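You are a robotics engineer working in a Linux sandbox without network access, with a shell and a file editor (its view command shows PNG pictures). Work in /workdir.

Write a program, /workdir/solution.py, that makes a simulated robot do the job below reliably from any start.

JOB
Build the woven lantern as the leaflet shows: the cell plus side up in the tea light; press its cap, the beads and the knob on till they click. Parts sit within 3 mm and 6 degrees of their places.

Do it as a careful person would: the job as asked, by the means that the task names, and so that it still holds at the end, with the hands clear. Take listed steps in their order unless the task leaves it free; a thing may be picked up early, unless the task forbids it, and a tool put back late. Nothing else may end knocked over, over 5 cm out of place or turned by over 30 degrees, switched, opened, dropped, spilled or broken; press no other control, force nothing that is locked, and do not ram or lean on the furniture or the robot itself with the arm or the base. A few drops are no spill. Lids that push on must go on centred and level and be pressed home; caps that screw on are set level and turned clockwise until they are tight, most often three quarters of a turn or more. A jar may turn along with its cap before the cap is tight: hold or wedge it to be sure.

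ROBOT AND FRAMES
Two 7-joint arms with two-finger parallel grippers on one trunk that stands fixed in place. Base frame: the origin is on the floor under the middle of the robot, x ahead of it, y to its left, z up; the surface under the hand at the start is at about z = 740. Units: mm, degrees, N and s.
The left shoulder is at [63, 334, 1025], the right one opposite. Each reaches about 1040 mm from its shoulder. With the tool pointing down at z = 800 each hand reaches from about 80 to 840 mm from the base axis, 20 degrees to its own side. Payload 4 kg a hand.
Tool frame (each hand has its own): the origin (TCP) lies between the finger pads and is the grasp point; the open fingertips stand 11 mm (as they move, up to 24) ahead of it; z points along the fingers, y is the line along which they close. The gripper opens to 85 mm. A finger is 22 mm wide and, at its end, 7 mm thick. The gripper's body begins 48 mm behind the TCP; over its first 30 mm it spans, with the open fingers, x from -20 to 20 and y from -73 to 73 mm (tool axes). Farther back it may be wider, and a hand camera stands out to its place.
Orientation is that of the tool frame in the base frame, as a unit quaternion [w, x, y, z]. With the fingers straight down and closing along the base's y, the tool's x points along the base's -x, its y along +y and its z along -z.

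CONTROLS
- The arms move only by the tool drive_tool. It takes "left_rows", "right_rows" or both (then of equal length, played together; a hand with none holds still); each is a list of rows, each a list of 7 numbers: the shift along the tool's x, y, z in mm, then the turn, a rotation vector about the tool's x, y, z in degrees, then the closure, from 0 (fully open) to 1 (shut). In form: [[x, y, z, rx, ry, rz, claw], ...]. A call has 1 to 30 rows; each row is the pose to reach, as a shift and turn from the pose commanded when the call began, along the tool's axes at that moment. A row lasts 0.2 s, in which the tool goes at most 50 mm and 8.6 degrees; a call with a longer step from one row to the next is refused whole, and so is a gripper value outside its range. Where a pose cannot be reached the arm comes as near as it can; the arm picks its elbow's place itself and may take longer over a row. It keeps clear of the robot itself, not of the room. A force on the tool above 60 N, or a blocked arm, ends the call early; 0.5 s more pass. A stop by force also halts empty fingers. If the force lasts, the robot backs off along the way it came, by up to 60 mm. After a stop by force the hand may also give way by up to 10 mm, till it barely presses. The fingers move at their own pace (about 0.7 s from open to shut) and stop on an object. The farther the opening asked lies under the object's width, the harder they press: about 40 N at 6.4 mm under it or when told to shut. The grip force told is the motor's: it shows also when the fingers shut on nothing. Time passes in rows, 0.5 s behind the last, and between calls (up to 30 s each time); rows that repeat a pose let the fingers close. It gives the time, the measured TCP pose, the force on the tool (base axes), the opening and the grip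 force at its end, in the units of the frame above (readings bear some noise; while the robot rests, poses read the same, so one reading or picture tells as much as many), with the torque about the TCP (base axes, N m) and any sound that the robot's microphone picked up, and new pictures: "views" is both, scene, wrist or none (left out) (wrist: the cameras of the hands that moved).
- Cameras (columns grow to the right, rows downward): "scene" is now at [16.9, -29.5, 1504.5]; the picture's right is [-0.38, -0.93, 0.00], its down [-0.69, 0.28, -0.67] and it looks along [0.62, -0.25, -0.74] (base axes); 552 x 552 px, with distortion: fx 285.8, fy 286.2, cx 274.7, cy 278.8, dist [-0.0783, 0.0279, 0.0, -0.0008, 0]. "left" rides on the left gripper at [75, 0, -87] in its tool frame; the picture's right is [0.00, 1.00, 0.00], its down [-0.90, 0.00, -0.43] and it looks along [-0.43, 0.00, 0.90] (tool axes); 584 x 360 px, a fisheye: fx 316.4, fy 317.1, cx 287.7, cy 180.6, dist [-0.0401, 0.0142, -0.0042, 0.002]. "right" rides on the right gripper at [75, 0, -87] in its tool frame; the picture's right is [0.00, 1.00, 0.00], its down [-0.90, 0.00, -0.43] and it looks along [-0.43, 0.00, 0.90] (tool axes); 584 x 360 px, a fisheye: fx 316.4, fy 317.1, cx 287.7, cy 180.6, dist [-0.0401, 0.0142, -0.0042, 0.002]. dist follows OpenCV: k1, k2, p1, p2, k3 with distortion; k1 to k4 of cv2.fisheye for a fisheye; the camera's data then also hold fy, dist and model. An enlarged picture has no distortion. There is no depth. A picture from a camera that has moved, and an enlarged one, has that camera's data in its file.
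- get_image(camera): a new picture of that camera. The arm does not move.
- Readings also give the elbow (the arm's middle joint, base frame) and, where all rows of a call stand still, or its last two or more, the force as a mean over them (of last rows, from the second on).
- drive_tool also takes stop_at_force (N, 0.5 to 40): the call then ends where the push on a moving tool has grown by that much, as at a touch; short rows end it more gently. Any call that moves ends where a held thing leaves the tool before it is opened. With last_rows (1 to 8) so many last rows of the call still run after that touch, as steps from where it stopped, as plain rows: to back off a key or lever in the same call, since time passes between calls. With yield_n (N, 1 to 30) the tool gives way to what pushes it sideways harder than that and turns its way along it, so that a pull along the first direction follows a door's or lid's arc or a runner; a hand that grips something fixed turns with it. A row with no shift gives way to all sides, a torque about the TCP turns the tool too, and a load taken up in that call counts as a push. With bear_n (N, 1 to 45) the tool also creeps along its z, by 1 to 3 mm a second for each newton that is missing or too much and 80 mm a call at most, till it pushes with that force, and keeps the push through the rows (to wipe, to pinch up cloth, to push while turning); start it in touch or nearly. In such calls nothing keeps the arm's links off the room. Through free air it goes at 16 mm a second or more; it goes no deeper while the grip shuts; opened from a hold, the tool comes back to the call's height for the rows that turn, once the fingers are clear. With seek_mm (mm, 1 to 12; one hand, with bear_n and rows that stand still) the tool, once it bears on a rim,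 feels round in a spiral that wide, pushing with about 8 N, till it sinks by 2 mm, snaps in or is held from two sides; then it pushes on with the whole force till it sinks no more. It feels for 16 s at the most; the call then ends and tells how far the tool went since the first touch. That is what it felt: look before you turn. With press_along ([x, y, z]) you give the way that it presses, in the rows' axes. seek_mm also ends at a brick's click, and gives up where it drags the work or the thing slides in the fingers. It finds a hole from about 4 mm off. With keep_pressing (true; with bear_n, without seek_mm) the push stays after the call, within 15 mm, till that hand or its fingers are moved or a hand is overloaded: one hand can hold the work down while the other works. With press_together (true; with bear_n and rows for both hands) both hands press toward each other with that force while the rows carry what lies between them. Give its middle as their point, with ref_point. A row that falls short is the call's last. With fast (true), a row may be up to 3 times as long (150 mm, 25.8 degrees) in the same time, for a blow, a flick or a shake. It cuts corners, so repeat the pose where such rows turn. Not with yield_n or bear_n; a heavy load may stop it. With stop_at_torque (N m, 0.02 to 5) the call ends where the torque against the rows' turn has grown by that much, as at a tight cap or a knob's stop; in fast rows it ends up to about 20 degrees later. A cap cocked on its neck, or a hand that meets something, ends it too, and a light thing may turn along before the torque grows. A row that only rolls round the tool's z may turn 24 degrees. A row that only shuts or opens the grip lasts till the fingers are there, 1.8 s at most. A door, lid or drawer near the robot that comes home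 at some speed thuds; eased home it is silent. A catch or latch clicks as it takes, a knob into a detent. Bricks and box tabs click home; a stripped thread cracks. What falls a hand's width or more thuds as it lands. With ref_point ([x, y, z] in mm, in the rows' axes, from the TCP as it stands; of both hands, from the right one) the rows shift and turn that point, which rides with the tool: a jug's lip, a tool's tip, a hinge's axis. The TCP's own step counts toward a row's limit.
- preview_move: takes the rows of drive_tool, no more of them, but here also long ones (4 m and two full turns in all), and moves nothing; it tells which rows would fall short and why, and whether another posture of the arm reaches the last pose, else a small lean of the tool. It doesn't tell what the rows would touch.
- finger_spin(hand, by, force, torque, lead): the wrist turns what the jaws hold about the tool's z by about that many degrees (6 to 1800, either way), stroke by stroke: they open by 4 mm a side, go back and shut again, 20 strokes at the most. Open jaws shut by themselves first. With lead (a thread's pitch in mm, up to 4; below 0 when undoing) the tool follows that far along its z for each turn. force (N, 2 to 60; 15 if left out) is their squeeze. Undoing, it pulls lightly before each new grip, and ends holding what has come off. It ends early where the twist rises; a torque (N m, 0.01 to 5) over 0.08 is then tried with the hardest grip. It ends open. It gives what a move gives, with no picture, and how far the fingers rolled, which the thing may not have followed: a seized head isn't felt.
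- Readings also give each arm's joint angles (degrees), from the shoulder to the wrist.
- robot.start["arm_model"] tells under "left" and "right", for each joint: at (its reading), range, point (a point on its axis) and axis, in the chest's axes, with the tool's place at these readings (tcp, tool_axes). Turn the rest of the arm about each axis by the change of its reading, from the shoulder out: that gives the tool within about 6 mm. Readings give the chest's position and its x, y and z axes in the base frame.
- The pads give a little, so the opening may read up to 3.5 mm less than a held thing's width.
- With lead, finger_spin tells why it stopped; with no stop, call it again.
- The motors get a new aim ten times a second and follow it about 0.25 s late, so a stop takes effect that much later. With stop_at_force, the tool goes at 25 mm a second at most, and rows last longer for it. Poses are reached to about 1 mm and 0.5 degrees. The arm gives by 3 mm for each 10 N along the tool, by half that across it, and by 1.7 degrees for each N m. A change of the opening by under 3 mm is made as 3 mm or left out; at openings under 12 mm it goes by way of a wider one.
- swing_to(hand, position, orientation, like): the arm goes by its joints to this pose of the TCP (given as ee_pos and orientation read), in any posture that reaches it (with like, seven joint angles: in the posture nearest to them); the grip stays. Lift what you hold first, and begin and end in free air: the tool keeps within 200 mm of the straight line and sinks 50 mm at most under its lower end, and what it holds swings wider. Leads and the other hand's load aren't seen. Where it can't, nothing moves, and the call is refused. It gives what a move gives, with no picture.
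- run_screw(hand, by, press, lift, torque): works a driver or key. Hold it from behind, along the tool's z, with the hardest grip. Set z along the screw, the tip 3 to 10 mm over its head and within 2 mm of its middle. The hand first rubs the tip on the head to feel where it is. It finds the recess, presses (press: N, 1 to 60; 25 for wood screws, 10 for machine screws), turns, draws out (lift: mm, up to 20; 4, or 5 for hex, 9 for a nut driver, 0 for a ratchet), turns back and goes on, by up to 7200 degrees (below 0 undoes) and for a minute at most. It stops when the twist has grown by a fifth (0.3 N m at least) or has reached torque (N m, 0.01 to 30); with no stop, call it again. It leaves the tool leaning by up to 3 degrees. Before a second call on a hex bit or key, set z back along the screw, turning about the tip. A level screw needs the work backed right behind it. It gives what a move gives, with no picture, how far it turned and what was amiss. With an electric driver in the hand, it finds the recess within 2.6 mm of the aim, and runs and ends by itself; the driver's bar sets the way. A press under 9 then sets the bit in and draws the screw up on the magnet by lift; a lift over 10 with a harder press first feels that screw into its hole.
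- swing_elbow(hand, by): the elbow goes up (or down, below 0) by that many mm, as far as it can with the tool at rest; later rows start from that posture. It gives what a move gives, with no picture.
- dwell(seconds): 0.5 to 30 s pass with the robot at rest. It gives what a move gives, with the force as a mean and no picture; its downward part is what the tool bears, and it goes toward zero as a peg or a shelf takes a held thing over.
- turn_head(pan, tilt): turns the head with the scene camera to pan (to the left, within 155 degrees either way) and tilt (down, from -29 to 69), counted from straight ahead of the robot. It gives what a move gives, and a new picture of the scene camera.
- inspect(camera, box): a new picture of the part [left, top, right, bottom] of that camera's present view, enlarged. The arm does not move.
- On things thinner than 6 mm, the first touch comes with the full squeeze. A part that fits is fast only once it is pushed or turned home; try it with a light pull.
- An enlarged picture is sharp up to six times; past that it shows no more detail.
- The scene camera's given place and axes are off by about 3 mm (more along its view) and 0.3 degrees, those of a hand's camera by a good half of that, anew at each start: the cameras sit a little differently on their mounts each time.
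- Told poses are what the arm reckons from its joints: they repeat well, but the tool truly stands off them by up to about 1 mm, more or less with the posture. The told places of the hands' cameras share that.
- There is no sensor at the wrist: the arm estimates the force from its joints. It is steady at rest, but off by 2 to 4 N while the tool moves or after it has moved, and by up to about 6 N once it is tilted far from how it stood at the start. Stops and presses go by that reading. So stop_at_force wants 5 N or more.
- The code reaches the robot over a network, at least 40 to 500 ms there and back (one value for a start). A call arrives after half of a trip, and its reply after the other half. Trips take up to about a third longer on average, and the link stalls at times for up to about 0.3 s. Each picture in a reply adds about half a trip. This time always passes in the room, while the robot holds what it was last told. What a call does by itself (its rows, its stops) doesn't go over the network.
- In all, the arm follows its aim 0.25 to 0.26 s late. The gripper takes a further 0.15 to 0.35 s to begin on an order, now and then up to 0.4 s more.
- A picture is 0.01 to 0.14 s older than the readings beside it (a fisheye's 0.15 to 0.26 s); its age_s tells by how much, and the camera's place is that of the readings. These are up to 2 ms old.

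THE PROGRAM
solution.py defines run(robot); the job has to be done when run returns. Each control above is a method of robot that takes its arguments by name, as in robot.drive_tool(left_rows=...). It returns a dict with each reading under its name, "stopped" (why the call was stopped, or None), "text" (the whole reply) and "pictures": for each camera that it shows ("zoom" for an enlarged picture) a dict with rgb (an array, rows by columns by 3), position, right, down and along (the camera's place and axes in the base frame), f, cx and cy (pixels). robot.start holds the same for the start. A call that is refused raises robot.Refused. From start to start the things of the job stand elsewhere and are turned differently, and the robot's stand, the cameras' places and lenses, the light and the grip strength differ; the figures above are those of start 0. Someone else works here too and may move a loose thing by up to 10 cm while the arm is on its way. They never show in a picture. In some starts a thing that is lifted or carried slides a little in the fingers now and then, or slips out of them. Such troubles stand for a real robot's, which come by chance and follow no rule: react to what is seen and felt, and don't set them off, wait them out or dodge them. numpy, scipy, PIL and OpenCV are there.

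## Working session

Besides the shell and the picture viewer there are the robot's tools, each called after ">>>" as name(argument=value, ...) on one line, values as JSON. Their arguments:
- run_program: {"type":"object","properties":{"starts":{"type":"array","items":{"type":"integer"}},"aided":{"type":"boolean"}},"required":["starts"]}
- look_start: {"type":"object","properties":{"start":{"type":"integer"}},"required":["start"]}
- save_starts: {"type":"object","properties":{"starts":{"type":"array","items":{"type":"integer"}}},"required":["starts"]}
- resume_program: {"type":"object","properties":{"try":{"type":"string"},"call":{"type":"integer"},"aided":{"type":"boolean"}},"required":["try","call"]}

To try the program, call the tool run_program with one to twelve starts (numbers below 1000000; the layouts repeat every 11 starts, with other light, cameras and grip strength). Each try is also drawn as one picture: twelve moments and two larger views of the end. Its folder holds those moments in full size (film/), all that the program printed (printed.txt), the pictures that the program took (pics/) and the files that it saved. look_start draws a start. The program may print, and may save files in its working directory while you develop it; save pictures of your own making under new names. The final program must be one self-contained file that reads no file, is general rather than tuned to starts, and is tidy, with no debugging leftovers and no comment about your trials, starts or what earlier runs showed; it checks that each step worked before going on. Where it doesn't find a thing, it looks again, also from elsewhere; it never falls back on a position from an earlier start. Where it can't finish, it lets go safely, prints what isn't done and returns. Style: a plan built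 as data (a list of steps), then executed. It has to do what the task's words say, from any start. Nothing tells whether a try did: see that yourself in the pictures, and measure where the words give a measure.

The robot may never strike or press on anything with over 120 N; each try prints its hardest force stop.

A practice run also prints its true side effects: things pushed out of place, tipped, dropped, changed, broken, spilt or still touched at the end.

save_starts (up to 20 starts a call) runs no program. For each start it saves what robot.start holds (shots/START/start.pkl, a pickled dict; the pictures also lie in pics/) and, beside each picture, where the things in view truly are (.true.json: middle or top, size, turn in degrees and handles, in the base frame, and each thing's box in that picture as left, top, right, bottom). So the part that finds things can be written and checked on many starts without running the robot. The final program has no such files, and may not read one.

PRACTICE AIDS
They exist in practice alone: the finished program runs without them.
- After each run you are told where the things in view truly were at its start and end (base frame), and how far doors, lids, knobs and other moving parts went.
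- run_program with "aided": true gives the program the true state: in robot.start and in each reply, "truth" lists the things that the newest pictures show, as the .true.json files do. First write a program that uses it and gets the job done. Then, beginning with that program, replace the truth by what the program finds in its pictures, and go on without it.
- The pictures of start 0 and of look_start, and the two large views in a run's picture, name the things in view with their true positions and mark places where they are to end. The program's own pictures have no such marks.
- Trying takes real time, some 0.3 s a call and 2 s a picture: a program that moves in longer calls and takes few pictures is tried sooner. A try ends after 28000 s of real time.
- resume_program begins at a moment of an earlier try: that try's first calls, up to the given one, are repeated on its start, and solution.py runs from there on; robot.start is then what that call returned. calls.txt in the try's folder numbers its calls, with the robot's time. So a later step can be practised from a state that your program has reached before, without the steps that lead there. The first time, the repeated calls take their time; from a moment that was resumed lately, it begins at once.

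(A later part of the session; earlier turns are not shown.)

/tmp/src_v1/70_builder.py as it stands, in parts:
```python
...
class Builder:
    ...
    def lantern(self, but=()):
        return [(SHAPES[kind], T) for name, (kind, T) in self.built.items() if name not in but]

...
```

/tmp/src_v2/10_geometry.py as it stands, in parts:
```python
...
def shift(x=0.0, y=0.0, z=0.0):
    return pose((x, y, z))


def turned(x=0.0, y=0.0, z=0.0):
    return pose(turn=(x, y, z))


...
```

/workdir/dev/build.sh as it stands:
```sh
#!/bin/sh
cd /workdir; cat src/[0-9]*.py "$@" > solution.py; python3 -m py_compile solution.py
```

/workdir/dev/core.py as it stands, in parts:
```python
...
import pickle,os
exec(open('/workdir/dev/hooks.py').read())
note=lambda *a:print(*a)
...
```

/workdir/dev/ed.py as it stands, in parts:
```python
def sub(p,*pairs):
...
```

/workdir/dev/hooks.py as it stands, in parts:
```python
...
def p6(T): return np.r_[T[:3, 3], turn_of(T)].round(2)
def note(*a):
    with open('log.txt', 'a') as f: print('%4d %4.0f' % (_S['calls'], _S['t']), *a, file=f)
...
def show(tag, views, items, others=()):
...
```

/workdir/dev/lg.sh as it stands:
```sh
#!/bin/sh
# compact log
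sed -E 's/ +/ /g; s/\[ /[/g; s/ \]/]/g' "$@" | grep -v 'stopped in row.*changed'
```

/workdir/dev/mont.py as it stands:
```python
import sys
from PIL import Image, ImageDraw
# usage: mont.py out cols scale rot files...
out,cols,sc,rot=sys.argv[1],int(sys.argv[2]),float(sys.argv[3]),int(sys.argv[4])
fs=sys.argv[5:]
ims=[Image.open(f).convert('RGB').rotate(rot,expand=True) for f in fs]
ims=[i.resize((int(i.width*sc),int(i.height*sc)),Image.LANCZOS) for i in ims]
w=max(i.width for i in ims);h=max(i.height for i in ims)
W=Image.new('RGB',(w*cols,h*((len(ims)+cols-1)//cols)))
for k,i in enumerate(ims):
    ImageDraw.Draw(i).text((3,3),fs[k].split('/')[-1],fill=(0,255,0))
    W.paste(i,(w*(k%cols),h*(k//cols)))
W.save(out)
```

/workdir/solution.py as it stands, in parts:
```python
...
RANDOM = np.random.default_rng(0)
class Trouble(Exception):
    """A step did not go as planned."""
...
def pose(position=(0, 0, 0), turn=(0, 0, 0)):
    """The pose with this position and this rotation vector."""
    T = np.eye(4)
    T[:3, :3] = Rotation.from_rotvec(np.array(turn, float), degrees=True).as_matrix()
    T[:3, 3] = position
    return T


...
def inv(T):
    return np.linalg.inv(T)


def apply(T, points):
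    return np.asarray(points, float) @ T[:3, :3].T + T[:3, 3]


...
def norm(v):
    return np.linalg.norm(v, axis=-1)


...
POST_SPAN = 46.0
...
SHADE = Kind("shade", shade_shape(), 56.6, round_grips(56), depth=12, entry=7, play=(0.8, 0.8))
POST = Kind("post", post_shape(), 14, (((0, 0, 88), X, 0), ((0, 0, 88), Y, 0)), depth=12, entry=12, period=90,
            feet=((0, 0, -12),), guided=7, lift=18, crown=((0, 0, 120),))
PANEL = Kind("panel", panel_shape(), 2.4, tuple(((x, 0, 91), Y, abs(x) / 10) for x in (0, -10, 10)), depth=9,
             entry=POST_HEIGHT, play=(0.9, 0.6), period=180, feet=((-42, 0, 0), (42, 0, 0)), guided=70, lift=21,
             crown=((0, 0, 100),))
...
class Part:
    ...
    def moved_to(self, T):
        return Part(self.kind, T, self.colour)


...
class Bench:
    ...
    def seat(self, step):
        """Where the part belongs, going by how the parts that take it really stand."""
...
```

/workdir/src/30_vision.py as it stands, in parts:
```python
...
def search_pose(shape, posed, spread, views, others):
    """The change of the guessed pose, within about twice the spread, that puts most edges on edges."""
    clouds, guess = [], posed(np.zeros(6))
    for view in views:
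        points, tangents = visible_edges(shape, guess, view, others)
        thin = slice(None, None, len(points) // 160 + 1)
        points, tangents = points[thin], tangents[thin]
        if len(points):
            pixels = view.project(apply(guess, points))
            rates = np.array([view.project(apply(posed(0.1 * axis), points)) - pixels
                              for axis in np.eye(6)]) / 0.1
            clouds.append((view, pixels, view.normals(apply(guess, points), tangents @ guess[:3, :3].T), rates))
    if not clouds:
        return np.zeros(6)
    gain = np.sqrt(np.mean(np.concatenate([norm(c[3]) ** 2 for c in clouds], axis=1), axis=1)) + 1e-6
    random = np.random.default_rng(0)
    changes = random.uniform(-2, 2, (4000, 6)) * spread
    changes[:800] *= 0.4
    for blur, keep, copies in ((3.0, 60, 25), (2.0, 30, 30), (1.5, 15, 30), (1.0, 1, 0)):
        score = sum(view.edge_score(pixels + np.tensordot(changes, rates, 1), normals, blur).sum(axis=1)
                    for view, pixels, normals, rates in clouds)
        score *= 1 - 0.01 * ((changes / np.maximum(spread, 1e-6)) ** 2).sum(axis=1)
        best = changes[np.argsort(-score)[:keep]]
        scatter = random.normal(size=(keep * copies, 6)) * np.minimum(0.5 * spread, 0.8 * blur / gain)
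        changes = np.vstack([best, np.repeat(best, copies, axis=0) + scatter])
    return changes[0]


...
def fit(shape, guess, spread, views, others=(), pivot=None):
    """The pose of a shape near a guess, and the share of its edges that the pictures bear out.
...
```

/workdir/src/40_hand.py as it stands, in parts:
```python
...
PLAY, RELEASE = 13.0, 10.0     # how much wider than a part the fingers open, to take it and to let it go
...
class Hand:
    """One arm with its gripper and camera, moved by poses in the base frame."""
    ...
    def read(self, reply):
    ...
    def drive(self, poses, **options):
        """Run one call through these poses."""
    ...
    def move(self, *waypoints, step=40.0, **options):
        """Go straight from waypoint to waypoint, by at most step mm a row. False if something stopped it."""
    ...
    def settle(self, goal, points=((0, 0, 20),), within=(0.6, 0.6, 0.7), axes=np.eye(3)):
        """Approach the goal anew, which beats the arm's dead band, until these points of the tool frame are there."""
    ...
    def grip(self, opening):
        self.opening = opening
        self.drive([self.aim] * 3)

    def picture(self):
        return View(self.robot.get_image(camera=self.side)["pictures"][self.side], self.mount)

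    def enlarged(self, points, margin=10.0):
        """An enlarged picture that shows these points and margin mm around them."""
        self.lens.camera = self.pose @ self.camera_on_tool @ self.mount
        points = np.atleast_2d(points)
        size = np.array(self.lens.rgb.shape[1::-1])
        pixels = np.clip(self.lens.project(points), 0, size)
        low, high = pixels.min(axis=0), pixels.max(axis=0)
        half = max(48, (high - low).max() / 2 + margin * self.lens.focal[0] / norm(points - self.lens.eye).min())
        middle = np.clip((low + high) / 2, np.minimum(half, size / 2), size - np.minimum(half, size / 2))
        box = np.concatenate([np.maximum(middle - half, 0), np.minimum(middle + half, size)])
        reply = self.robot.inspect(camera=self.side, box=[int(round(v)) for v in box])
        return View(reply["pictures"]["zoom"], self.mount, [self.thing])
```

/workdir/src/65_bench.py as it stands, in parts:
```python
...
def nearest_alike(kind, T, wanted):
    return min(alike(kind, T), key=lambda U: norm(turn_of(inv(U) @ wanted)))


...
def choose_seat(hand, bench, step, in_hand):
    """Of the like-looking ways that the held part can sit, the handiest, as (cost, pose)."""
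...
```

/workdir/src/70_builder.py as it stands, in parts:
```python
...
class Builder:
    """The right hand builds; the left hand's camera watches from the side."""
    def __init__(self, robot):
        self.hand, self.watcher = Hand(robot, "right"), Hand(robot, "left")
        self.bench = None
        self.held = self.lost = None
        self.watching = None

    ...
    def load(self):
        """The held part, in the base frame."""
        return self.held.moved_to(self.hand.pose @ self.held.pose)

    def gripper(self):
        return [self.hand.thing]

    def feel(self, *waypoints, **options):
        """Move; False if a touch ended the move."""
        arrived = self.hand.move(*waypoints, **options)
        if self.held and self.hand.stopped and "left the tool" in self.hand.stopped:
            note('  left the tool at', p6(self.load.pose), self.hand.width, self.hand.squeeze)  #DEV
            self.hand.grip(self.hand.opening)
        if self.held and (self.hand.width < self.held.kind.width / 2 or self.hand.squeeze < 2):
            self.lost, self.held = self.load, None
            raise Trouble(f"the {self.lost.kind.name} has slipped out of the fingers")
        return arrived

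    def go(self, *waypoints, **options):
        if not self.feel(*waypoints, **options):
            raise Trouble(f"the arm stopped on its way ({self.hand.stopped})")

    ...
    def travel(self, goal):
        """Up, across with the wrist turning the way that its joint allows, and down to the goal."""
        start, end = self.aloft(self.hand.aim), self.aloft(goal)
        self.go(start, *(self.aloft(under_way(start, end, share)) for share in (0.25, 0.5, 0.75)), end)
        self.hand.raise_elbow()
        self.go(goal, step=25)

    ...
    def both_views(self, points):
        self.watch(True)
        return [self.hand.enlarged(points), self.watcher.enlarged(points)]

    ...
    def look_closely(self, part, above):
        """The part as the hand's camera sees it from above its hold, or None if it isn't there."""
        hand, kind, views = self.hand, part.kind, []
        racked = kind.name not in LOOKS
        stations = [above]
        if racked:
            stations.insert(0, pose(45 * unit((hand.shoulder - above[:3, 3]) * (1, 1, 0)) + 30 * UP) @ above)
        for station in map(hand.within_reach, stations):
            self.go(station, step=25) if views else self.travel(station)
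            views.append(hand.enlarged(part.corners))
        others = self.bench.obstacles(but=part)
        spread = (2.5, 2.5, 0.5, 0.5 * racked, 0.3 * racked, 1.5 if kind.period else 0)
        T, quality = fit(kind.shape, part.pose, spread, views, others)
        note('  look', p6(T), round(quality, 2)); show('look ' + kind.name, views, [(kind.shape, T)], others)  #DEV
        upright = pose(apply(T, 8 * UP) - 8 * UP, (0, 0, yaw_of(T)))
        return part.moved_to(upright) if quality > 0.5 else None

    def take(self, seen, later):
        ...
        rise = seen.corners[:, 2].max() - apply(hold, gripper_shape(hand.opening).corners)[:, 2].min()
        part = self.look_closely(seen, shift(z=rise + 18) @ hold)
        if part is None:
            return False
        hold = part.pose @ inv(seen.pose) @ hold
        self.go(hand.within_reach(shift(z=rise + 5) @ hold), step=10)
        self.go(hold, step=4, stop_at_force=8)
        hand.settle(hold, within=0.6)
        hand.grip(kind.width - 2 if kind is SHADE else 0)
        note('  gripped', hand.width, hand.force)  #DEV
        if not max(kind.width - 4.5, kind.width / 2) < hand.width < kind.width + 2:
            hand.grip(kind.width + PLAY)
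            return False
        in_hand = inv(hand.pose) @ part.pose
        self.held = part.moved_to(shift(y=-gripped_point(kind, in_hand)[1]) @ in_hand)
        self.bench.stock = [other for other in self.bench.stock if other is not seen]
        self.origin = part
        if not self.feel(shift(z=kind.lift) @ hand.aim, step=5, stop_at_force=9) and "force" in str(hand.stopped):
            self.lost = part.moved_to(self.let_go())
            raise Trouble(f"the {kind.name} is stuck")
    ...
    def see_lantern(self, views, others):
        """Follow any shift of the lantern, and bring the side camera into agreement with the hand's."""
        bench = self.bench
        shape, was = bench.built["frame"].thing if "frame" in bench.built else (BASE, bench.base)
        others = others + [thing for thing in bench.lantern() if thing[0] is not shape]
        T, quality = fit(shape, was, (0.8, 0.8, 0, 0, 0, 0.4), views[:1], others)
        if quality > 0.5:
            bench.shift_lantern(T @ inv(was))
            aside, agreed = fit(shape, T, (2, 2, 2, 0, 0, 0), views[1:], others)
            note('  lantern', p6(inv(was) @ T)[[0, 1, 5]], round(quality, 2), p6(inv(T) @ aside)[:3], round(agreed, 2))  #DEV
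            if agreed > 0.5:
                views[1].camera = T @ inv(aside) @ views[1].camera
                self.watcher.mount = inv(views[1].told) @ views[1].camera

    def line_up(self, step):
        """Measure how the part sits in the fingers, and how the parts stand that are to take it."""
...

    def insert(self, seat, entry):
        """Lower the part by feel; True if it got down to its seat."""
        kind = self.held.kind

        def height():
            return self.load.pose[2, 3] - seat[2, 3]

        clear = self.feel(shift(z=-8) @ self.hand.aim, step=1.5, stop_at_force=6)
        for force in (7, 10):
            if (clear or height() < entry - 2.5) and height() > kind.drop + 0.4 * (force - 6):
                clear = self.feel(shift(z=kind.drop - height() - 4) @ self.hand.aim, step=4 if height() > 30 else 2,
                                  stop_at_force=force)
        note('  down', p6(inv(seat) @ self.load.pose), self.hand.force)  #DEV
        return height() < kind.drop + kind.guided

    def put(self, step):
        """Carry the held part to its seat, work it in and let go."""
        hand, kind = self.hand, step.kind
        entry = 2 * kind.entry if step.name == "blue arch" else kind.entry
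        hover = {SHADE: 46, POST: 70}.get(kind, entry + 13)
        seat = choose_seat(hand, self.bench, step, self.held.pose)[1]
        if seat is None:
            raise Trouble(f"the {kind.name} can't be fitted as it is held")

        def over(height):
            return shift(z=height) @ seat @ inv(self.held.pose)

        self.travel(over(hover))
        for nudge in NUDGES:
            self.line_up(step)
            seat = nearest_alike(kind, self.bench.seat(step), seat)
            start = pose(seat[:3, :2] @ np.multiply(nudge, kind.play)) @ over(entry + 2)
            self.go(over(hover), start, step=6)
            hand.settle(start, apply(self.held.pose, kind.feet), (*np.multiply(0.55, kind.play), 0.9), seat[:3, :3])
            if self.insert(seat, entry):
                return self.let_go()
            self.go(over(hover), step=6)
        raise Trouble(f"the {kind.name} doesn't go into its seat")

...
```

View /workdir/start0/pics/000_scene.png

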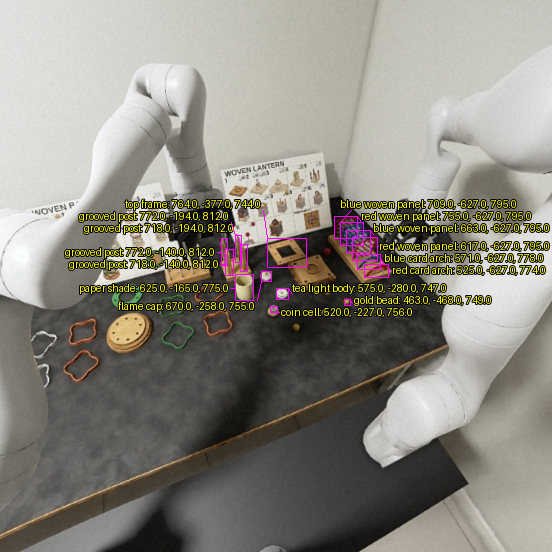

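```bash
cd /workdir && sed -n 100,113p runs/020_start6/calls.txt | cut -c1-250; awk '$1>=101 && $1<=116' runs/020_start6/moves.txt | cut -c1-170; echo; awk '$1>=105 && $1<=112 || $1>=135 && $1<=140' runs/020_start24/moves.txt | cut -c1-170; dev/lg.sh runs/020_start24/log.txt | grep -A40 'STEP near panel' | cut -c1-170
```

```text
100 161.0 s drive_tool
101 161.1 s inspect
102 162.5 s drive_tool
103 164.6 s drive_tool
104 166.4 s drive_tool
105 167.6 s drive_tool
106 170.8 s drive_tool
107 172.3 s drive_tool
108 172.4 s inspect
109 172.5 s inspect
110 175.5 s drive_tool
111 177.5 s drive_tool
112 180.0 s drive_tool
113 182.8 s drive_tool
102 r 3 [0.2, 0.36, 13.07, 0.0, 0.0, -0.03, 0.18] {} [640.9, -211.4, 830.8] [1.6, 1.2, 1.5] 69.6 [8.2, 50.0, -6.5, 70.1, 5.7, 60.2, -0.3]
103 r 8 [0.06, 0.06, 27.59, 0.0, 0.0, -0.03, 0.18] {'stop_at_force': 8} [641.1, -212.0, 802.8] [-1.7, 0.4, 1.6] 69.6 [8.2, 52.1, -6.3, 71.4, 5.9, 56.8, -0.4]
104 r 3 [0.0, 0.0, 0.0, -0.0, -0.0, 0.0, 0.36] {} [641.2, -211.9, 803.1] [-1.7, 0.5, 1.9] 55.6 [8.2, 52.0, -6.3, 71.4, 5.9, 56.8, -0.4]
105 r 3 [0.0, 0.0, -8.0, 0.0, 0.0, -0.0, 0.36] {'stop_at_force': 9} [641.1, -212.2, 811.6] [0.1, -1.5, 0.0] 55.6 [8.2, 51.4, -6.3, 71.1, 5.8, 57.7, -0.4]
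106 r 13 [-68.75, 194.94, -151.79, -0.0, -0.05, 15.18, 0.36] {} [625.1, -418.4, 962.5] [1.1, -0.1, 0.2] 55.6 [-10.5, 39.4, -2.8, 65.0, 1.7, 75.4, 7.7]
107 r 5 [-0.24, -0.07, 87.78, -0.05, -0.09, 0.0, 0.36] {} [625.5, -417.9, 874.6] [1.7, 0.0, 0.9] 55.6 [-10.4, 44.1, -2.6, 73.0, 1.9, 62.9, 7.5]
110 r 9 [-0.13, -0.62, 36.68, 0.06, 0.13, 0.01, 0.36] {} [624.9, -417.3, 838.2] [2.0, -0.5, 0.6] 55.6 [-10.3, 46.6, -2.5, 75.5, 2.0, 58.0, 7.4]
111 r 7 [-0.01, 0.02, 8.0, -0.0, -0.0, -0.0, 0.36] {'stop_at_force': 6} [625.5, -417.2, 830.2] [0.8, -1.0, 1.1] 55.6 [-10.3, 47.3, -2.4, 75.8, 2.0, 57.0, 7.4]
112 r 4 [-0.0, 0.01, 5.01, -0.0, 0.0, -0.0, 0.36] {'stop_at_force': 7} [625.1, -417.0, 825.6] [2.3, -0.1, 1.5] 63.6 [-10.2, 47.5, -2.4, 76.2, 2.0, 56.2, 7.4]
113 l 11 [158.39, 133.9, -139.72, -20.7, 38.46, -53.66, 0.0] {} [362.8, 214.6, 1084.2] [2.8, -1.7, 1.0] 85.2 [117.8, -8.7, 89.4, 99.1, 8.6, 81.1, 150.3]
114 r 4 [0.12, -0.19, -94.4, 0.0, -0.0, 0.0, 0.36] {} [625.0, -416.9, 919.6] [1.1, -1.1, -0.4] 55.6 [-10.2, 41.3, -2.5, 69.6, 1.7, 69.0, 7.6]
115 r 14 [-245.63, -272.0, -110.15, -0.11, -0.09, -0.16, 0.0] {} [379.1, -144.8, 1030.5] [3.5, 0.3, 0.5] 85.2 [20.5, 10.1, -11.3, 98.6, 2.1, 71.4, -32.4]
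116 r 2 [0.37, -0.08, 0.2, -0.0, -0.05, -0.05, 0.0] {} [379.5, -145.2, 1030.3] [3.4, 0.2, 0.5] 85.2 [20.4, 10.1, -11.3, 98.6, 2.1, 71.4, -32.2]

106 r 3 [-3.66, -0.18, 12.85, -0.05, 0.05, -0.09, 0.18] {} [425.8, -374.1, 830.7] [-0.7, -0.6, 0.0] 69.9 [-2.4, 27.0, 6.3, 118.7, -5.3, 34.7, 12.2]
107 r 8 [0.21, 0.2, 27.47, -0.05, 0.05, -0.09, 0.18] {'stop_at_force': 8} [425.7, -373.9, 803.6] [-2.1, -0.9, -2.1] 69.9 [-3.0, 30.6, 5.6, 120.0, -6.0, 29.8, 12.9]
108 r 4 [0.23, 0.26, 0.04, -0.05, 0.05, -0.05, 0.18] {} [426.0, -374.2, 803.5] [-1.5, -1.1, -0.4] 69.9 [-2.8, 30.4, 5.8, 120.4, -5.8, 29.1, 12.7]
109 r 3 [0.0, -0.0, 0.0, -0.0, -0.0, 0.0, 0.36] {} [426.3, -374.3, 802.9] [-1.8, -0.5, -0.5] 64.1 [-2.7, 30.5, 5.8, 120.5, -5.8, 29.0, 12.6]
110 r 3 [0.0, 0.0, 0.0, 0.0, 0.0, -0.0, 0.18] {} [426.3, -374.3, 803.1] [-1.7, -0.5, -0.4] 69.9 [-2.7, 30.5, 5.8, 120.5, -5.8, 28.9, 12.6]
111 l 11 [158.4, 134.06, -139.53, -20.55, 38.56, -53.64, 0.0] {} [362.7, 214.2, 1084.9] [-2.4, -1.0, -1.1] 85.3 [118.2, -10.4, 87.5, 99.1, 10.5, 81.4, 147.3]
112 r 4 [0.68, 0.45, -113.08, 0.0, 0.0, -0.0, 0.18] {} [425.6, -374.9, 916.1] [-0.5, -0.4, 0.3] 69.9 [-1.0, 17.1, 7.7, 112.8, -2.8, 49.8, 9.9]
135 r 3 [-2.45, -1.0, 13.55, 0.05, 0.09, 0.0, 0.18] {} [425.0, -374.7, 830.0] [0.8, -1.4, -1.6] 69.9 [-3.9, 26.9, 4.4, 119.1, -3.7, 34.0, 10.9]
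136 r 8 [0.13, -0.22, 27.6, -0.0, -0.09, 0.0, 0.18] {'stop_at_force': 8} [425.3, -374.3, 802.0] [-1.3, 0.0, -0.9] 69.9 [-4.3, 30.6, 3.9, 120.4, -4.2, 29.0, 11.3]
137 r 3 [0.0, 0.0, 0.0, -0.0, -0.0, -0.0, 0.36] {} [425.3, -374.3, 802.1] [-1.2, 0.0, -0.8] 55.7 [-4.3, 30.6, 3.9, 120.4, -4.2, 29.0, 11.3]
138 r 3 [0.01, 0.0, -8.0, -0.0, 0.0, -0.0, 0.36] {'stop_at_force': 9} [425.8, -374.2, 810.7] [0.1, 0.1, -0.6] 55.7 [-4.1, 29.5, 4.1, 119.9, -4.0, 30.6, 11.1]
139 r 4 [0.17, 0.0, -109.2, 0.0, -0.0, 0.0, 0.36] {} [425.6, -374.7, 920.3] [-0.5, 0.1, 0.0] 55.7 [-3.1, 16.9, 5.2, 112.1, -2.0, 51.0, 9.4]
140 r 10 [-22.98, -256.9, -110.17, -0.0, -0.15, 0.0, 0.0] {} [401.3, -117.4, 1030.0] [-0.1, -0.3, -0.9] 85.3 [27.1, 14.3, -5.9, 93.1, 1.4, 72.8, -33.1]
 330 535 STEP near panel
 330 535 hold [756.9 -628.9 744.42 0. 0. 90.] yaw 90 tilt 30 cost 13.7 [0. 0. 91.]
 335 542 look [754.03 -628.14 743.86 -0.56 -0.49 90.12] 0.79
 338 548 gripped 2.3 [-0.4 -1. 1.4]
 341 554 > right hand out of reach, approached as far as the arm can: row 1
 341 554 elbow [20.5 33.1 21.8 76.7 19.1 73.9 -97.1]
 344 555 held change [-0.63 0.09 -2.15 -0.2 -0.6 -0.15] 0.92 w 2.3
 350 570 > stopped in row 25 (right hand): the force on the tool change
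 351 572 down [0.61 -0.26 8.53 0.2 -0.09 -0.22] [-0.3 0.1 0.2]
 355 575 seated [0.12 0.03 8.77 -0. 0.41 -0.32] 0.95
 358 582 touched -2.22
 362 586 seated [-0.34 -0.6 7.9 1.49 0.84 -0.84] 0.91
 365 592 touched -1.72
 369 597 seated [-0.31 -0.47 7.24 2.48 0.52 -1.03] 0.83
 372 603 touched -2.2
 376 608 seated [-0.49 -0.68 6.73 2.97 0.61 -0.99] 0.81
 379 614 touched -1.55
 381 618 TROUBLE the panel doesn't sit right
 402 646 hold [753.94 -628.13 743.86 0. 0. 90.12] yaw 90 tilt 30 cost 13.7 [0. -0. 91.]
 407 655 look [754.2 -626.74 743.42 -0.14 -0.16 90.38] 0.26
 427 680 hold [753.94 -628.13 743.86 0. 0. 90.12] yaw 90 tilt 30 cost 13.7 [0. -0. 91.]
 429 688 > right hand out of reach, approached as far as the arm can: row 1
 429 688 elbow [-1.7 57.8 27.3 43.3 6.2 73.4 -75.9]
 433 691 look [754.1 -627.32 743.37 0. -0.01 90.42] 0.31
 453 717 hold [753.94 -628.13 743.86 0. 0. 90.12] yaw 90 tilt 30 cost 13.7 [0. -0. 91.]
 455 725 > right hand out of reach, approached as far as the arm can: row 1
 455 725 elbow [-1.5 57.9 28.3 43.3 5. 73.4 -75.1]
 459 728 look [753.88 -627.7 743.43 0.03 0.02 90.48] 0.28
 459 728 TROUBLE no panel was found
```

```bash
cd /workdir && cat > dev/x_shade.py <<'EOF'
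def run(robot):
    hand = Hand.__new__(Hand); hand.robot = robot; hand.side = 'right'; hand.clicks = 0
    hand.read(robot.start); hand.aim = hand.pose
    for o in (54.6, 53.6, 52.6, 51.6):
        hand.grip(69.6)
        out = []
        for k in range(8):
            hand.grip(o); out.append((hand.width, hand.squeeze, hand.stopped and hand.stopped[:20]))
        print(o, out)
    hand.grip(69.6)
    hand.move(shift(z=40) @ hand.aim)
    robot.get_image(camera='right')
EOF
dev/build.sh dev/hooks.py dev/x_shade.py
```

```text
(no output)
```

>>> resume_program(try="020_start6", call=103)

```text
start 6: the program ran to its end; ended at 213 s after 39 calls; force stops 0; side effects: none; picture: runs/021_start6/film.png
truly, at the start (base frame, mm): tea light body middle [445.0, -270.0, 747.0], turned 99.0 degrees; coin cell middle [520.0, -227.0, 756.0], turned -90.0 degrees; paper shade middle [641.0, -211.0, 775.0], turned -64.0 degrees; grooved post middle [718.0, -141.0, 812.0], turned -90.0 degrees; grooved post middle [772.0, -141.0, 812.0], turned -90.0 degrees; grooved post middle [718.0, -195.0, 812.0], turned -90.0 degrees; grooved post middle [772.0, -195.0, 812.0], turned -90.0 degrees; red woven panel middle [616.0, -627.0, 795.0], turned -90.0 degrees; blue woven panel middle [662.0, -628.0, 795.0], turned -90.0 degrees; red woven panel middle [754.0, -627.0, 795.0], turned -90.0 degrees; blue woven panel middle [708.0, -627.0, 795.0], turned -90.0 degrees; top frame middle [774.0, -412.0, 744.0], turned -84.0 degrees; red card arch middle [525.0, -627.0, 774.0], turned -90.0 degrees; blue card arch middle [571.0, -627.0, 778.0], turned -90.0 degrees; flame cap middle [669.0, -294.0, 755.0], turned -122.0 degrees; gold bead middle [487.0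, -476.0, 749.0], turned -14.0 degrees
truly, at the end (base frame, mm): tea light body middle [626.0, -418.0, 773.0], turned 103.0 degrees; coin cell middle [625.0, -418.0, 779.0], turned -90.0 degrees; paper shade middle [641.0, -212.0, 775.0], turned -64.0 degrees; grooved post middle [718.0, -141.0, 812.0], turned -90.0 degrees; grooved post middle [772.0, -141.0, 812.0], turned -90.0 degrees; grooved post middle [718.0, -195.0, 812.0], turned -90.0 degrees; grooved post middle [772.0, -195.0, 812.0], turned -90.0 degrees; red woven panel middle [616.0, -627.0, 795.0], turned -90.0 degrees; blue woven panel middle [662.0, -628.0, 795.0], turned -90.0 degrees; red woven panel middle [754.0, -627.0, 795.0], turned -90.0 degrees; blue woven panel middle [708.0, -627.0, 795.0], turned -90.0 degrees; top frame middle [774.0, -412.0, 744.0], turned -84.0 degrees; red card arch middle [525.0, -627.0, 774.0], turned -90.0 degrees; blue card arch middle [571.0, -627.0, 778.0], turned -90.0 degrees; flame cap middle [626.0, -418.0, 791.0], turned -93.0 degrees; gold bead middle [487.0, -476.0, 749.0], turned -14.0 degrees
54.6 [(63.6, 0.0, 'stopped in row 3 (ri'), (54.8, 0.0, None), (54.8, 0.0, None), (54.8, 0.1, None), (54.8, 0.0, None), (54.8, 0.2, None), (54.8, 0.1, None), (54.8, 0.0, None)]
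53.6 [(54.0, 0.8, None), (54.0, 0.8, None), (54.0, 0.3, None), (54.0, 0.7, None), (54.0, 0.3, None), (54.0, 0.6, None), (54.0, 0.5, None), (54.0, 0.6, None)]
52.6 [(54.0, 2.5, None), (54.0, 2.3, None), (54.0, 2.7, None), (54.0, 2.4, None), (54.0, 2.6, None), (54.0, 2.3, None), (54.0, 2.7, None), (54.0, 2.6, None)]
51.6 [(53.2, 10.1, None), (53.2, 9.8, None), (53.2, 10.1, None), (53.2, 10.3, None), (53.2, 9.5, None), (53.2, 10.2, None), (53.2, 10.4, None), (53.2, 10.0, None)]
```

```bash
cd /workdir && ls runs/021_start6/pics | tail -3; grep -h -A6 'STEP shade' runs/01[78]_*/log.txt runs/020_*/log.txt | grep -E 'gripped|held change' | sed -E 's/ +/ /g' | cut -c1-100 | head -40; python3 dev/mont.py /tmp/m.png 1 2 0 $(ls runs/021_start6/pics/*right.png | tail -1)
```

```text
170_right.json
170_right.png
 115 209 gripped 56.0 [-0.9 -1.9 0.3]
 120 216 held change [-0.07 -0.39 0.05 0.18 0.08 -0. ] 0.86 w 56.0
 105 190 gripped 56.4 [ 0.2 1.1 -0.2]
 110 196 held change [ 0.07 -0.28 1.12 0.29 0.39 -0. ] 0.87 w 56.0
 110 186 gripped 55.6 [-0.5 -1.7 0.6]
 115 193 held change [-0.45 -0.1 0.58 0.08 0.1 -0. ] 0.89 w 55.6
 109 185 gripped 55.3 [0.2 1.2 2.2]
 105 191 gripped 56.3 [ 0.4 -1.3 2.2]
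 110 197 held change [ 0.16 0.6 -0.06 -0.06 -0.12 0. ] 0.87 w 56.3
 108 186 gripped 55.8 [-0.4 0.1 3.9]
 113 192 held change [ 0.01 0.18 0.35 -0.03 -0.17 0. ] 0.88 w 55.8
 104 166 gripped 55.6 [-0.4 -1.4 1.8]
 109 172 held change [ 0.3 0.77 0.01 -0.1 0.11 -0. ] 0.81 w 55.6
 101 176 gripped 56.0 [-0.4 0.3 0.5]
 106 183 held change [ 0.06 0.22 -0.43 0.12 0.03 0. ] 0.8 w 56.0
 105 219 gripped 55.7 [3. 1.5 0.5]
 110 226 held change [-0.32 0.77 -0.24 -0.11 0.02 -0. ] 0.86 w 55.7
 137 217 gripped 55.9 [ 0.8 -0.5 -0.1]
 142 223 held change [ 0.83 -0.93 -0.24 0.23 -0.01 0. ] 0.79 w 55.9
 101 174 gripped 55.3 [-0.4 0.7 2.4]
 104 190 gripped 56.4 [-0.4 -0.1 0.5]
 109 196 held change [ 0.44 -0.17 -0.05 -0.08 0.11 -0. ] 0.84 w 56.4
 104 175 gripped 55.5 [ 0.1 -0.4 1.6]
 109 181 held change [-0.56 0.16 0.08 -0.06 -0. 0. ] 0.87 w 55.5
 105 177 gripped 55.7 [0.2 0.6 1.3]
 110 183 held change [-0.08 -0.41 0.18 -0.01 0.02 0. ] 0.91 w 55.7
 109 186 gripped 64.1 [-1.8 -0.5 -0.5]
 111 173 gripped 56.1 [0. 1.9 0.1]
 116 179 held change [ 0.73 0.61 -0.27 -0.02 -0.04 -0. ] 0.84 w 56.1
 104 166 gripped 55.6 [-1.7 0.5 1.9]
 109 172 held change [ 0.05 0.92 0.14 -0.11 -0.13 -0. ] 0.81 w 55.6
 105 218 gripped 56.0 [1. 1. 0.6]
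 110 225 held change [-0.21 0.57 0.19 -0.1 0.17 0. ] 0.87 w 56.0
```

View /tmp/m.png

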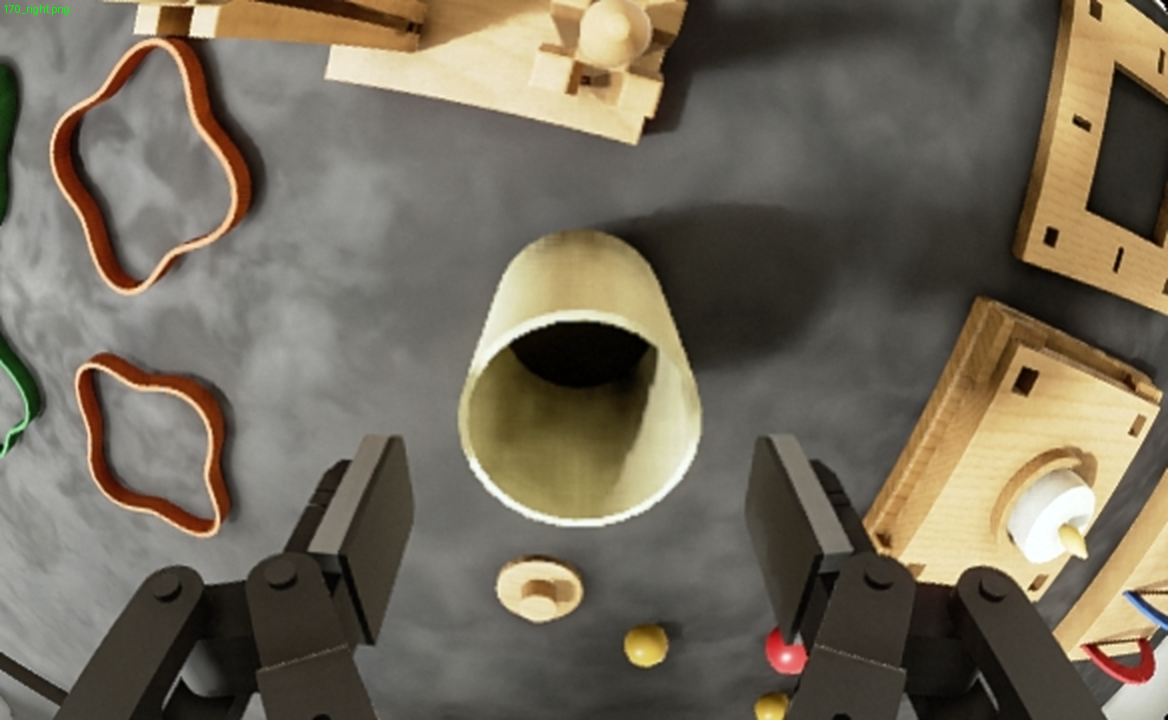

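```bash
cd /workdir && cat > dev/x_shade.py <<'EOF'
def run(robot):
    hand = Hand.__new__(Hand); hand.robot = robot; hand.side = 'right'; hand.clicks = 0
    hand.read(robot.start); hand.aim = hand.pose; home = hand.pose
    for k, o in enumerate((51.6,)*6):
        hand.grip(69.6)
        hand.move(home @ turned(z=7*k))
        out = []
        rec = lambda: out.append((hand.width, hand.squeeze, hand.stopped and hand.stopped[-70:-40]))
        hand.grip(o); rec()
        hand.move(shift(z=6) @ hand.aim, step=4); rec()
        hand.grip(o); rec()
        if k == 3: robot.inspect(camera='right', box=[170,100,410,340])
        hand.move(shift(z=-6) @ hand.aim, step=2); rec()
        print(o, out)
    hand.grip(69.6)
    hand.move(shift(z=40) @ hand.aim)
    hand.grip(51.6); print(hand.width, hand.squeeze)
EOF
dev/build.sh dev/hooks.py dev/x_shade.py
```

```text
(no output)
```

>>> resume_program(try="020_start6", call=103)

```text
start 6: the program ran to its end; ended at 219 s after 40 calls; force stops 0; side effects: none; picture: runs/022_start6/film.png
truly, at the start (base frame, mm): tea light body middle [445.0, -270.0, 747.0], turned 99.0 degrees; coin cell middle [520.0, -227.0, 756.0], turned -90.0 degrees; paper shade middle [641.0, -211.0, 775.0], turned -64.0 degrees; grooved post middle [718.0, -141.0, 812.0], turned -90.0 degrees; grooved post middle [772.0, -141.0, 812.0], turned -90.0 degrees; grooved post middle [718.0, -195.0, 812.0], turned -90.0 degrees; grooved post middle [772.0, -195.0, 812.0], turned -90.0 degrees; red woven panel middle [616.0, -627.0, 795.0], turned -90.0 degrees; blue woven panel middle [662.0, -628.0, 795.0], turned -90.0 degrees; red woven panel middle [754.0, -627.0, 795.0], turned -90.0 degrees; blue woven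 panel middle [708.0, -627.0, 795.0], turned -90.0 degrees; top frame middle [774.0, -412.0, 744.0], turned -84.0 degrees; red card arch middle [525.0, -627.0, 774.0], turned -90.0 degrees; blue card arch middle [571.0, -627.0, 778.0], turned -90.0 degrees; flame cap middle [669.0, -294.0, 755.0], turned -122.0 degrees; gold bead middle [487.0, -476.0, 749.0], turned -14.0 degrees
truly, at the end (base frame, mm): tea light body middle [626.0, -418.0, 773.0], turned 103.0 degrees; paper shade middle [641.0, -212.0, 775.0], turned -64.0 degrees; grooved post middle [718.0, -141.0, 812.0], turned -90.0 degrees; grooved post middle [772.0, -141.0, 812.0], turned -90.0 degrees; grooved post middle [718.0, -195.0, 812.0], turned -90.0 degrees; grooved post middle [772.0, -195.0, 812.0], turned -90.0 degrees; red woven panel middle [616.0, -627.0, 795.0], turned -90.0 degrees; blue woven panel middle [662.0, -628.0, 795.0], turned -90.0 degrees; red woven panel middle [754.0, -627.0, 795.0], turned -90.0 degrees; blue woven panel middle [708.0, -627.0, 795.0], turned -90.0 degrees; top frame middle [774.0, -412.0, 744.0], turned -84.0 degrees; red card arch middle [525.0, -627.0, 774.0], turned -90.0 degrees; blue card arch middle [571.0, -627.0, 778.0], turned -90.0 degrees; flame cap middle [626.0, -418.0, 791.0], turned -93.0 degrees; gold bead middle [487.0, -476.0, 749.0], turned -14.0 degrees; gold bead middle [493.0, -420.0, 749.0], turned -32.0 degrees
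51.6 [(54.8, 17.9, None), (54.8, 18.0, None), (54.8, 17.5, None), (54.8, 17.9, None)]
51.6 [(55.2, 20.9, None), (55.2, 21.7, None), (55.2, 21.2, None), (55.2, 21.4, None)]
51.6 [(54.8, 19.3, None), (54.8, 19.0, None), (54.8, 19.1, None), (54.8, 19.0, None)]
51.6 [(55.2, 20.8, None), (55.2, 20.9, None), (55.2, 20.9, None), (55.2, 20.6, None)]
51.6 [(55.2, 19.6, None), (55.2, 19.7, None), (55.2, 19.5, None), (55.2, 19.3, None)]
51.6 [(54.8, 18.7, None), (54.8, 19.5, None), (54.8, 19.6, None), (54.8, 18.6, None)]
52.0 0.0
```

```bash
cd /workdir && cat > dev/x_shade.py <<'EOF'
def run(robot):
    hand = Hand.__new__(Hand); hand.robot = robot; hand.side = 'right'; hand.clicks = 0
    hand.read(robot.start); hand.aim = hand.pose; home = hand.pose
    for k in range(3):
        hand.grip(0); print(hand.width, hand.squeeze)
    robot.inspect(camera='right', box=[170,100,410,340])
    hand.grip(69.6)
    hand.move(shift(z=40) @ hand.aim)
    robot.inspect(camera='right', box=[170,100,410,340])
EOF
dev/build.sh dev/hooks.py dev/x_shade.py
```

```text
(no output)
```

>>> resume_program(try="020_start6", call=103)

```text
start 6: the program ran to its end; ended at 172 s after 7 calls; force stops 0; side effects: ln shade broken; picture: runs/023_start6/film.png
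truly, at the start (base frame, mm): tea light body middle [445.0, -270.0, 747.0], turned 99.0 degrees; coin cell middle [520.0, -227.0, 756.0], turned -90.0 degrees; paper shade middle [641.0, -211.0, 775.0], turned -64.0 degrees; grooved post middle [718.0, -141.0, 812.0], turned -90.0 degrees; grooved post middle [772.0, -141.0, 812.0], turned -90.0 degrees; grooved post middle [718.0, -195.0, 812.0], turned -90.0 degrees; grooved post middle [772.0, -195.0, 812.0], turned -90.0 degrees; red woven panel middle [616.0, -627.0, 795.0], turned -90.0 degrees; blue woven panel middle [662.0, -628.0, 795.0], turned -90.0 degrees; red woven panel middle [754.0, -627.0, 795.0], turned -90.0 degrees; blue woven panel middle [708.0, -627.0, 795.0], turned -90.0 degrees; top frame middle [774.0, -412.0, 744.0], turned -84.0 degrees; red card arch middle [525.0, -627.0, 774.0], turned -90.0 degrees; blue card arch middle [571.0, -627.0, 778.0], turned -90.0 degrees; flame cap middle [669.0, -294.0, 755.0], turned -122.0 degrees; gold bead middle [487.0, -476.0, 749.0], turned -14.0 degrees
truly, at the end (base frame, mm): tea light body middle [626.0, -418.0, 773.0], turned 103.0 degrees; paper shade middle [642.0, -212.0, 775.0], turned -64.0 degrees; grooved post middle [718.0, -141.0, 812.0], turned -90.0 degrees; grooved post middle [772.0, -141.0, 812.0], turned -90.0 degrees; grooved post middle [718.0, -195.0, 812.0], turned -90.0 degrees; grooved post middle [772.0, -195.0, 812.0], turned -90.0 degrees; red woven panel middle [616.0, -627.0, 795.0], turned -90.0 degrees; blue woven panel middle [662.0, -628.0, 795.0], turned -90.0 degrees; red woven panel middle [754.0, -627.0, 795.0], turned -90.0 degrees; blue woven panel middle [708.0, -627.0, 795.0], turned -90.0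 degrees; top frame middle [774.0, -412.0, 744.0], turned -84.0 degrees; red card arch middle [525.0, -627.0, 774.0], turned -90.0 degrees; blue card arch middle [571.0, -627.0, 778.0], turned -90.0 degrees; flame cap middle [626.0, -418.0, 791.0], turned -93.0 degrees; gold bead middle [487.0, -476.0, 749.0], turned -14.0 degrees; gold bead middle [493.0, -420.0, 749.0], turned -32.0 degrees
48.0 39.4
48.0 39.4
48.0 39.6
```

```bash
cd /workdir && cp -r src /tmp/src_v3 && cat > /tmp/e.py <<'EOF'
import sys; sys.path.insert(0,'/workdir/dev')
from ed import sub
sub('src/70_builder.py',
'''        if self.held and self.hand.stopped and "left the tool" in self.hand.stopped:
            note('  left the tool at', p6(self.load.pose), self.hand.width, self.hand.squeeze)  #DEV
            self.hand.grip(self.hand.opening)
        if self.held and (self.hand.width < self.held.kind.width / 2 or self.hand.squeeze < 2):
            self.lost, self.held = self.load, None
            raise Trouble(f"the {self.lost.kind.name} has slipped out of the fingers")
        return arrived
''','''        alarm = "left the tool" in str(self.hand.stopped)
        if self.held and (alarm or not self.hand.grips(self.held.kind.width)):
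            note('  left the tool at', p6(self.load.pose), self.hand.width, self.hand.squeeze)  #DEV
            self.hand.grip(self.hand.opening)
            if not self.hand.grips(self.held.kind.width):
                self.lost, self.held = self.load, None
                raise Trouble(f"the {self.lost.kind.name} has slipped out of the fingers")
        return arrived
''',
'''        hand.grip(kind.width - 2 if kind is SHADE else 0)
        note('  gripped', hand.width, hand.force)  #DEV
        if not max(kind.width - 4.5, kind.width / 2) < hand.width < kind.width + 2:
''','''        hand.grip_gently(kind.width) if kind is SHADE else hand.grip(0)
        note('  gripped', hand.width, hand.squeeze, hand.force)  #DEV
        if not hand.grips(kind.width):
''',
'aside, agreed = fit(shape, T, (2, 2, 2, 0, 0, 0), views[1:], others)','aside, agreed = fit(shape, T, (2, 2, 2, 0.2, 0.2, 0.2), views[1:], others)',
'''        T, quality = fit(kind.shape, part.pose, spread, views, others)
        note('  look\'''','''        T, quality = max((fit(*part.thing, spread, views, others) for _ in range(2)), key=lambda found: found[1])
        note('  look\'''',
'return part.moved_to(upright) if quality > 0.5 else None','return part.moved_to(upright) if quality > 0.42 else None',
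('    def insert(self, seat, entry):','    def put(self'),
'''    def splay(self, step):
        """How much too far apart the pins of a panel's two posts stand."""
        posts = [self.bench.built[name] for name in step.on]
        views = self.both_views(np.vstack([post.corners for post in posts]))
        others = self.gripper() + [self.load.thing] + self.bench.lantern(step.on)
        found = [fit(*post.thing, (0.2, 0.2, 0.1, 1.5, 1.5, 0.5), views, others) for post in posts]
        note('  posts', [(p6(inv(post.pose) @ T), round(q, 2)) for post, (T, q) in zip(posts, found)]); show('splay', views, [(POST.shape, T) for T, _ in found], others)  #DEV
        a, b = (apply(T, POST.crown[0]) for T, _ in found)
        return norm(a - b) - 2 * POST_SPAN

    def thread(self, step, seat):
        """Rock the panel till both its edges run in their grooves: one that rides on a post tips that post over."""
        for height, by in ((84, 1.8), (58, 2.5), (70, 3.5)):
            across, here = pose(by * seat[:3, 1]), shift(z=height) @ seat @ inv(self.held.pose)
            self.feel(here, step=4, stop_at_force=7)
            self.feel(across @ here, inv(across) @ here, here, step=0.8, stop_at_force=7)
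            if self.feel(shift(z=55 - height) @ here, step=4, stop_at_force=7) and self.splay(step) < 2.5:
                return True
        return False

    def insert(self, step, seat, entry):
        """Lower the part by feel; True if it got down to its seat."""
        kind = step.kind

        def height():
            return self.load.pose[2, 3] - seat[2, 3]

        clear = self.feel(shift(z=-8) @ self.hand.aim, step=1.5, stop_at_force=6)
        if kind is PANEL and not ((clear or height() < entry - 2.5) and self.thread(step, seat)):
            return False
        for force in (7, 10):
            if (clear or height() < entry - 2.5) and height() > kind.drop + 0.4 * (force - 6):
                clear = self.feel(shift(z=kind.drop - height() - 4) @ self.hand.aim, step=4 if height() > 30 else 2,
                                  stop_at_force=force)
        note('  down', p6(inv(seat) @ self.load.pose), self.hand.force)  #DEV
        return height() < kind.drop + kind.guided

''',
'if self.insert(seat, entry):','if self.insert(step, seat, entry):',
'self.held = self.lost = None','self.held = self.lost = self.origin = None')
sub('src/30_vision.py','''    random = np.random.default_rng(0)
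    changes = random.uniform''','''    changes = RANDOM.uniform''','scatter = random.normal','scatter = RANDOM.normal')
sub('src/40_hand.py','''        self.drive([self.aim] * 3)
''','''        self.drive([self.aim] * 3)
        if self.stopped:
            self.drive([self.aim] * 3)

    def grip_gently(self, width):
        """Grip a frail thing no harder than it takes. The fingers heed only large changes, so they start afresh."""
        self.grip(width - 3)
        for under in (4, 5):
            if self.squeeze < 4:
                self.grip(width + PLAY)
                self.grip(width - under)

    def grips(self, width):
        """Whether the fingers press on something of this width."""
        return max(width - 4.5, width / 2) < self.width < width + 2.5 and self.squeeze > 1.5
''')
EOF
python3 /tmp/e.py && dev/build.sh dev/hooks.py && python3 dev/undef.py solution.py | grep -v unused; dev/lg.sh runs/020_start24/log.txt | grep 'STEP near panel'; dev/lg.sh runs/018_start6/log.txt | grep -A14 'STEP near panel' | cut -c1-120
```

```text
 330 535 STEP near panel
 335 500 STEP near panel
 335 500 hold [755.8 -629.1 744.65 0. 0. 90.] yaw 90 tilt 30 cost 13.7 [0. 0. 91.]
 337 506 > right hand out of reach, approached as far as the arm can: row 1
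 337 506 elbow [-7.6 57.3 9.7 41.7 21.5 75.6 -81.8]
 341 508 look [754.11 -628.02 744.43 -0.64 -0.63 89.85] 0.92
 345 515 gripped 2.4 [1.1 -0.6 1.4]
 350 521 lantern [0.02 0.04 -0.02] 0.58 [0.02 0.08 -0.02] 0.93
 350 521 held change [2.04 -1. 2.01 0.33 0.2 0.08] 0.74 w 2.4
 354 528 down [-0.03 0.7 101. 0.12 -0.12 0.28] [2.1 0.6 2.5]
 357 530 lantern [-0.01 -0. -0.01] 0.64 [0.13 0.19 0.09] 0.93
 357 530 held change [0.03 0.09 -0.04 -0.17 -0.11 0.02] 0.75 w 2.4
 362 542 > stopped in row 25 (right hand): the force on the tool change
 363 544 down [-0.54 -0.62 6.32 0.17 0.18 0.06] [1.7 -0.7 1.]
 366 549 held change [0.33 -0.25 1.37 0.1 1.36 0.02] 0.57 w 2.4
 369 554 > heard: thud
```

```bash
cd /workdir && cat > /tmp/e.py <<'EOF'
import sys; sys.path.insert(0,'/workdir/dev')
from ed import sub
sub('src/70_builder.py','''        if not hand.grips(kind.width):
            hand.grip(kind.width + PLAY)''','''        if not (hand.grips(kind.width) and -4.5 < hand.width - kind.width < 2):
            hand.grip(kind.width + PLAY)''')
sub('src/40_hand.py','''"""Whether the fingers press on something of this width."""
        return max(width - 4.5, width / 2) < self.width < width + 2.5 and self.squeeze > 1.5''','''"""Whether the fingers press on something that may be this wide."""
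        return self.width > width / 2 and self.squeeze > 1.5''')
EOF
python3 /tmp/e.py; cat > dev/x_wedge.py <<'EOF'
RESUME = ('/workdir/runs/020_start24', 11)
ONLY = [11]
def _put(self, step):
    hand, kind = self.hand, step.kind
    entry = kind.entry; hover = entry + 13
    seat = choose_seat(hand, self.bench, step, self.held.pose)[1]
    def over(height): return shift(z=height) @ seat @ inv(self.held.pose)
    self.travel(over(hover))
    for off, turn in ((0, 0), (1.2, 0), (-1.2, 0), (0, 1.5), (0, -1.5), (0.6, 1), (-0.6, 1), (0.6, -1), (-0.6, -1)):
        self.line_up(step)
        seat = nearest_alike(kind, self.bench.seat(step), seat) @ shift(y=off) @ turned(z=turn)
        self.go(over(hover), over(entry + 2), step=6)
        hand.settle(over(entry + 2), apply(self.held.pose, kind.feet), (*np.multiply(0.55, kind.play), 0.9), seat[:3, :3])
        clear = self.feel(shift(z=-8) @ self.hand.aim, step=1.5, stop_at_force=6)
        note('TRY', off, turn, clear, p6(inv(seat) @ self.load.pose))
        if clear:
            self.feel(over(55), step=4, stop_at_force=7); note('   unrocked', self.splay(step))
            self.feel(over(90), step=4, stop_at_force=7)
            note('   threaded', self.thread(step, seat), self.splay(step))
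        self.go(over(hover), step=6)
    return _put0(self, step)
_put0, Builder.put = Builder.put, _put
EOF
dev/build.sh dev/hooks.py dev/x_wedge.py
```

```text
(no output)
```

>>> resume_program(try="020_start24", call=330)

```text
start 24: the program ran to its end; ended at 1042 s after 343 calls; force stops 0; side effects: none; picture: runs/024_start24/film.png
truly, at the start (base frame, mm): tea light body middle [484.0, -156.0, 747.0], turned 40.0 degrees; coin cell middle [520.0, -227.0, 756.0], turned -90.0 degrees; paper shade middle [427.0, -374.0, 775.0], turned 24.0 degrees; grooved post middle [718.0, -140.0, 812.0], turned -90.0 degrees; grooved post middle [772.0, -140.0, 812.0], turned -90.0 degrees; grooved post middle [718.0, -194.0, 812.0], turned -90.0 degrees; grooved post middle [772.0, -194.0, 812.0], turned -90.0 degrees; red woven panel middle [617.0, -627.0, 795.0], turned -90.0 degrees; blue woven panel middle [663.0, -627.0, 795.0], turned -90.0 degrees; red woven panel middle [755.0, -627.0, 795.0], turned -90.0 degrees; blue woven panel middle [709.0, -627.0, 795.0], turned -90.0 degrees; top frame middle [777.0, -397.0, 744.0], turned -87.0 degrees; red card arch middle [525.0, -627.0, 774.0], turned -90.0 degrees; blue card arch middle [571.0, -627.0, 778.0], turned -90.0 degrees; flame cap middle [643.0, -211.0, 755.0], turned 73.0 degrees; gold bead middle [466.0, -277.0, 749.0], turned -25.0 degrees
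truly, at the end (base frame, mm): tea light body middle [626.0, -418.0, 773.0], turned 46.0 degrees; coin cell middle [626.0, -418.0, 779.0], turned -90.0 degrees; paper shade middle [626.0, -417.0, 801.0], turned 27.0 degrees; grooved post middle [582.0, -469.0, 821.0], turned -90.0 degrees; grooved post middle [580.0, -367.0, 820.0], turned -90.0 degrees; grooved post middle [674.0, -468.0, 821.0], turned -90.0 degrees; grooved post middle [672.0, -368.0, 820.0], turned -90.0 degrees; red woven panel middle [673.0, -418.0, 816.0], turned -89.0 degrees; blue woven panel middle [628.0, -468.0, 817.0], turned 1.0 degrees; red woven panel middle [583.0, -419.0, 822.0], turned -91.0 degrees; blue woven panel middle [627.0, -368.0, 816.0], turned -1.0 degrees; top frame middle [777.0, -397.0, 744.0], turned -87.0 degrees; red card arch middle [525.0, -627.0, 774.0], turned -90.0 degrees; blue card arch middle [571.0, -627.0, 778.0], turned -90.0 degrees; gold bead middle [466.0, -277.0, 749.0], turned -25.0 degrees; gold bead middle [592.0, -279.0, 749.0], turned 78.0 degrees
near panel: the panel doesn't sit right
near panel: no panel was found
Stopped: the near panel could not be fitted
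```

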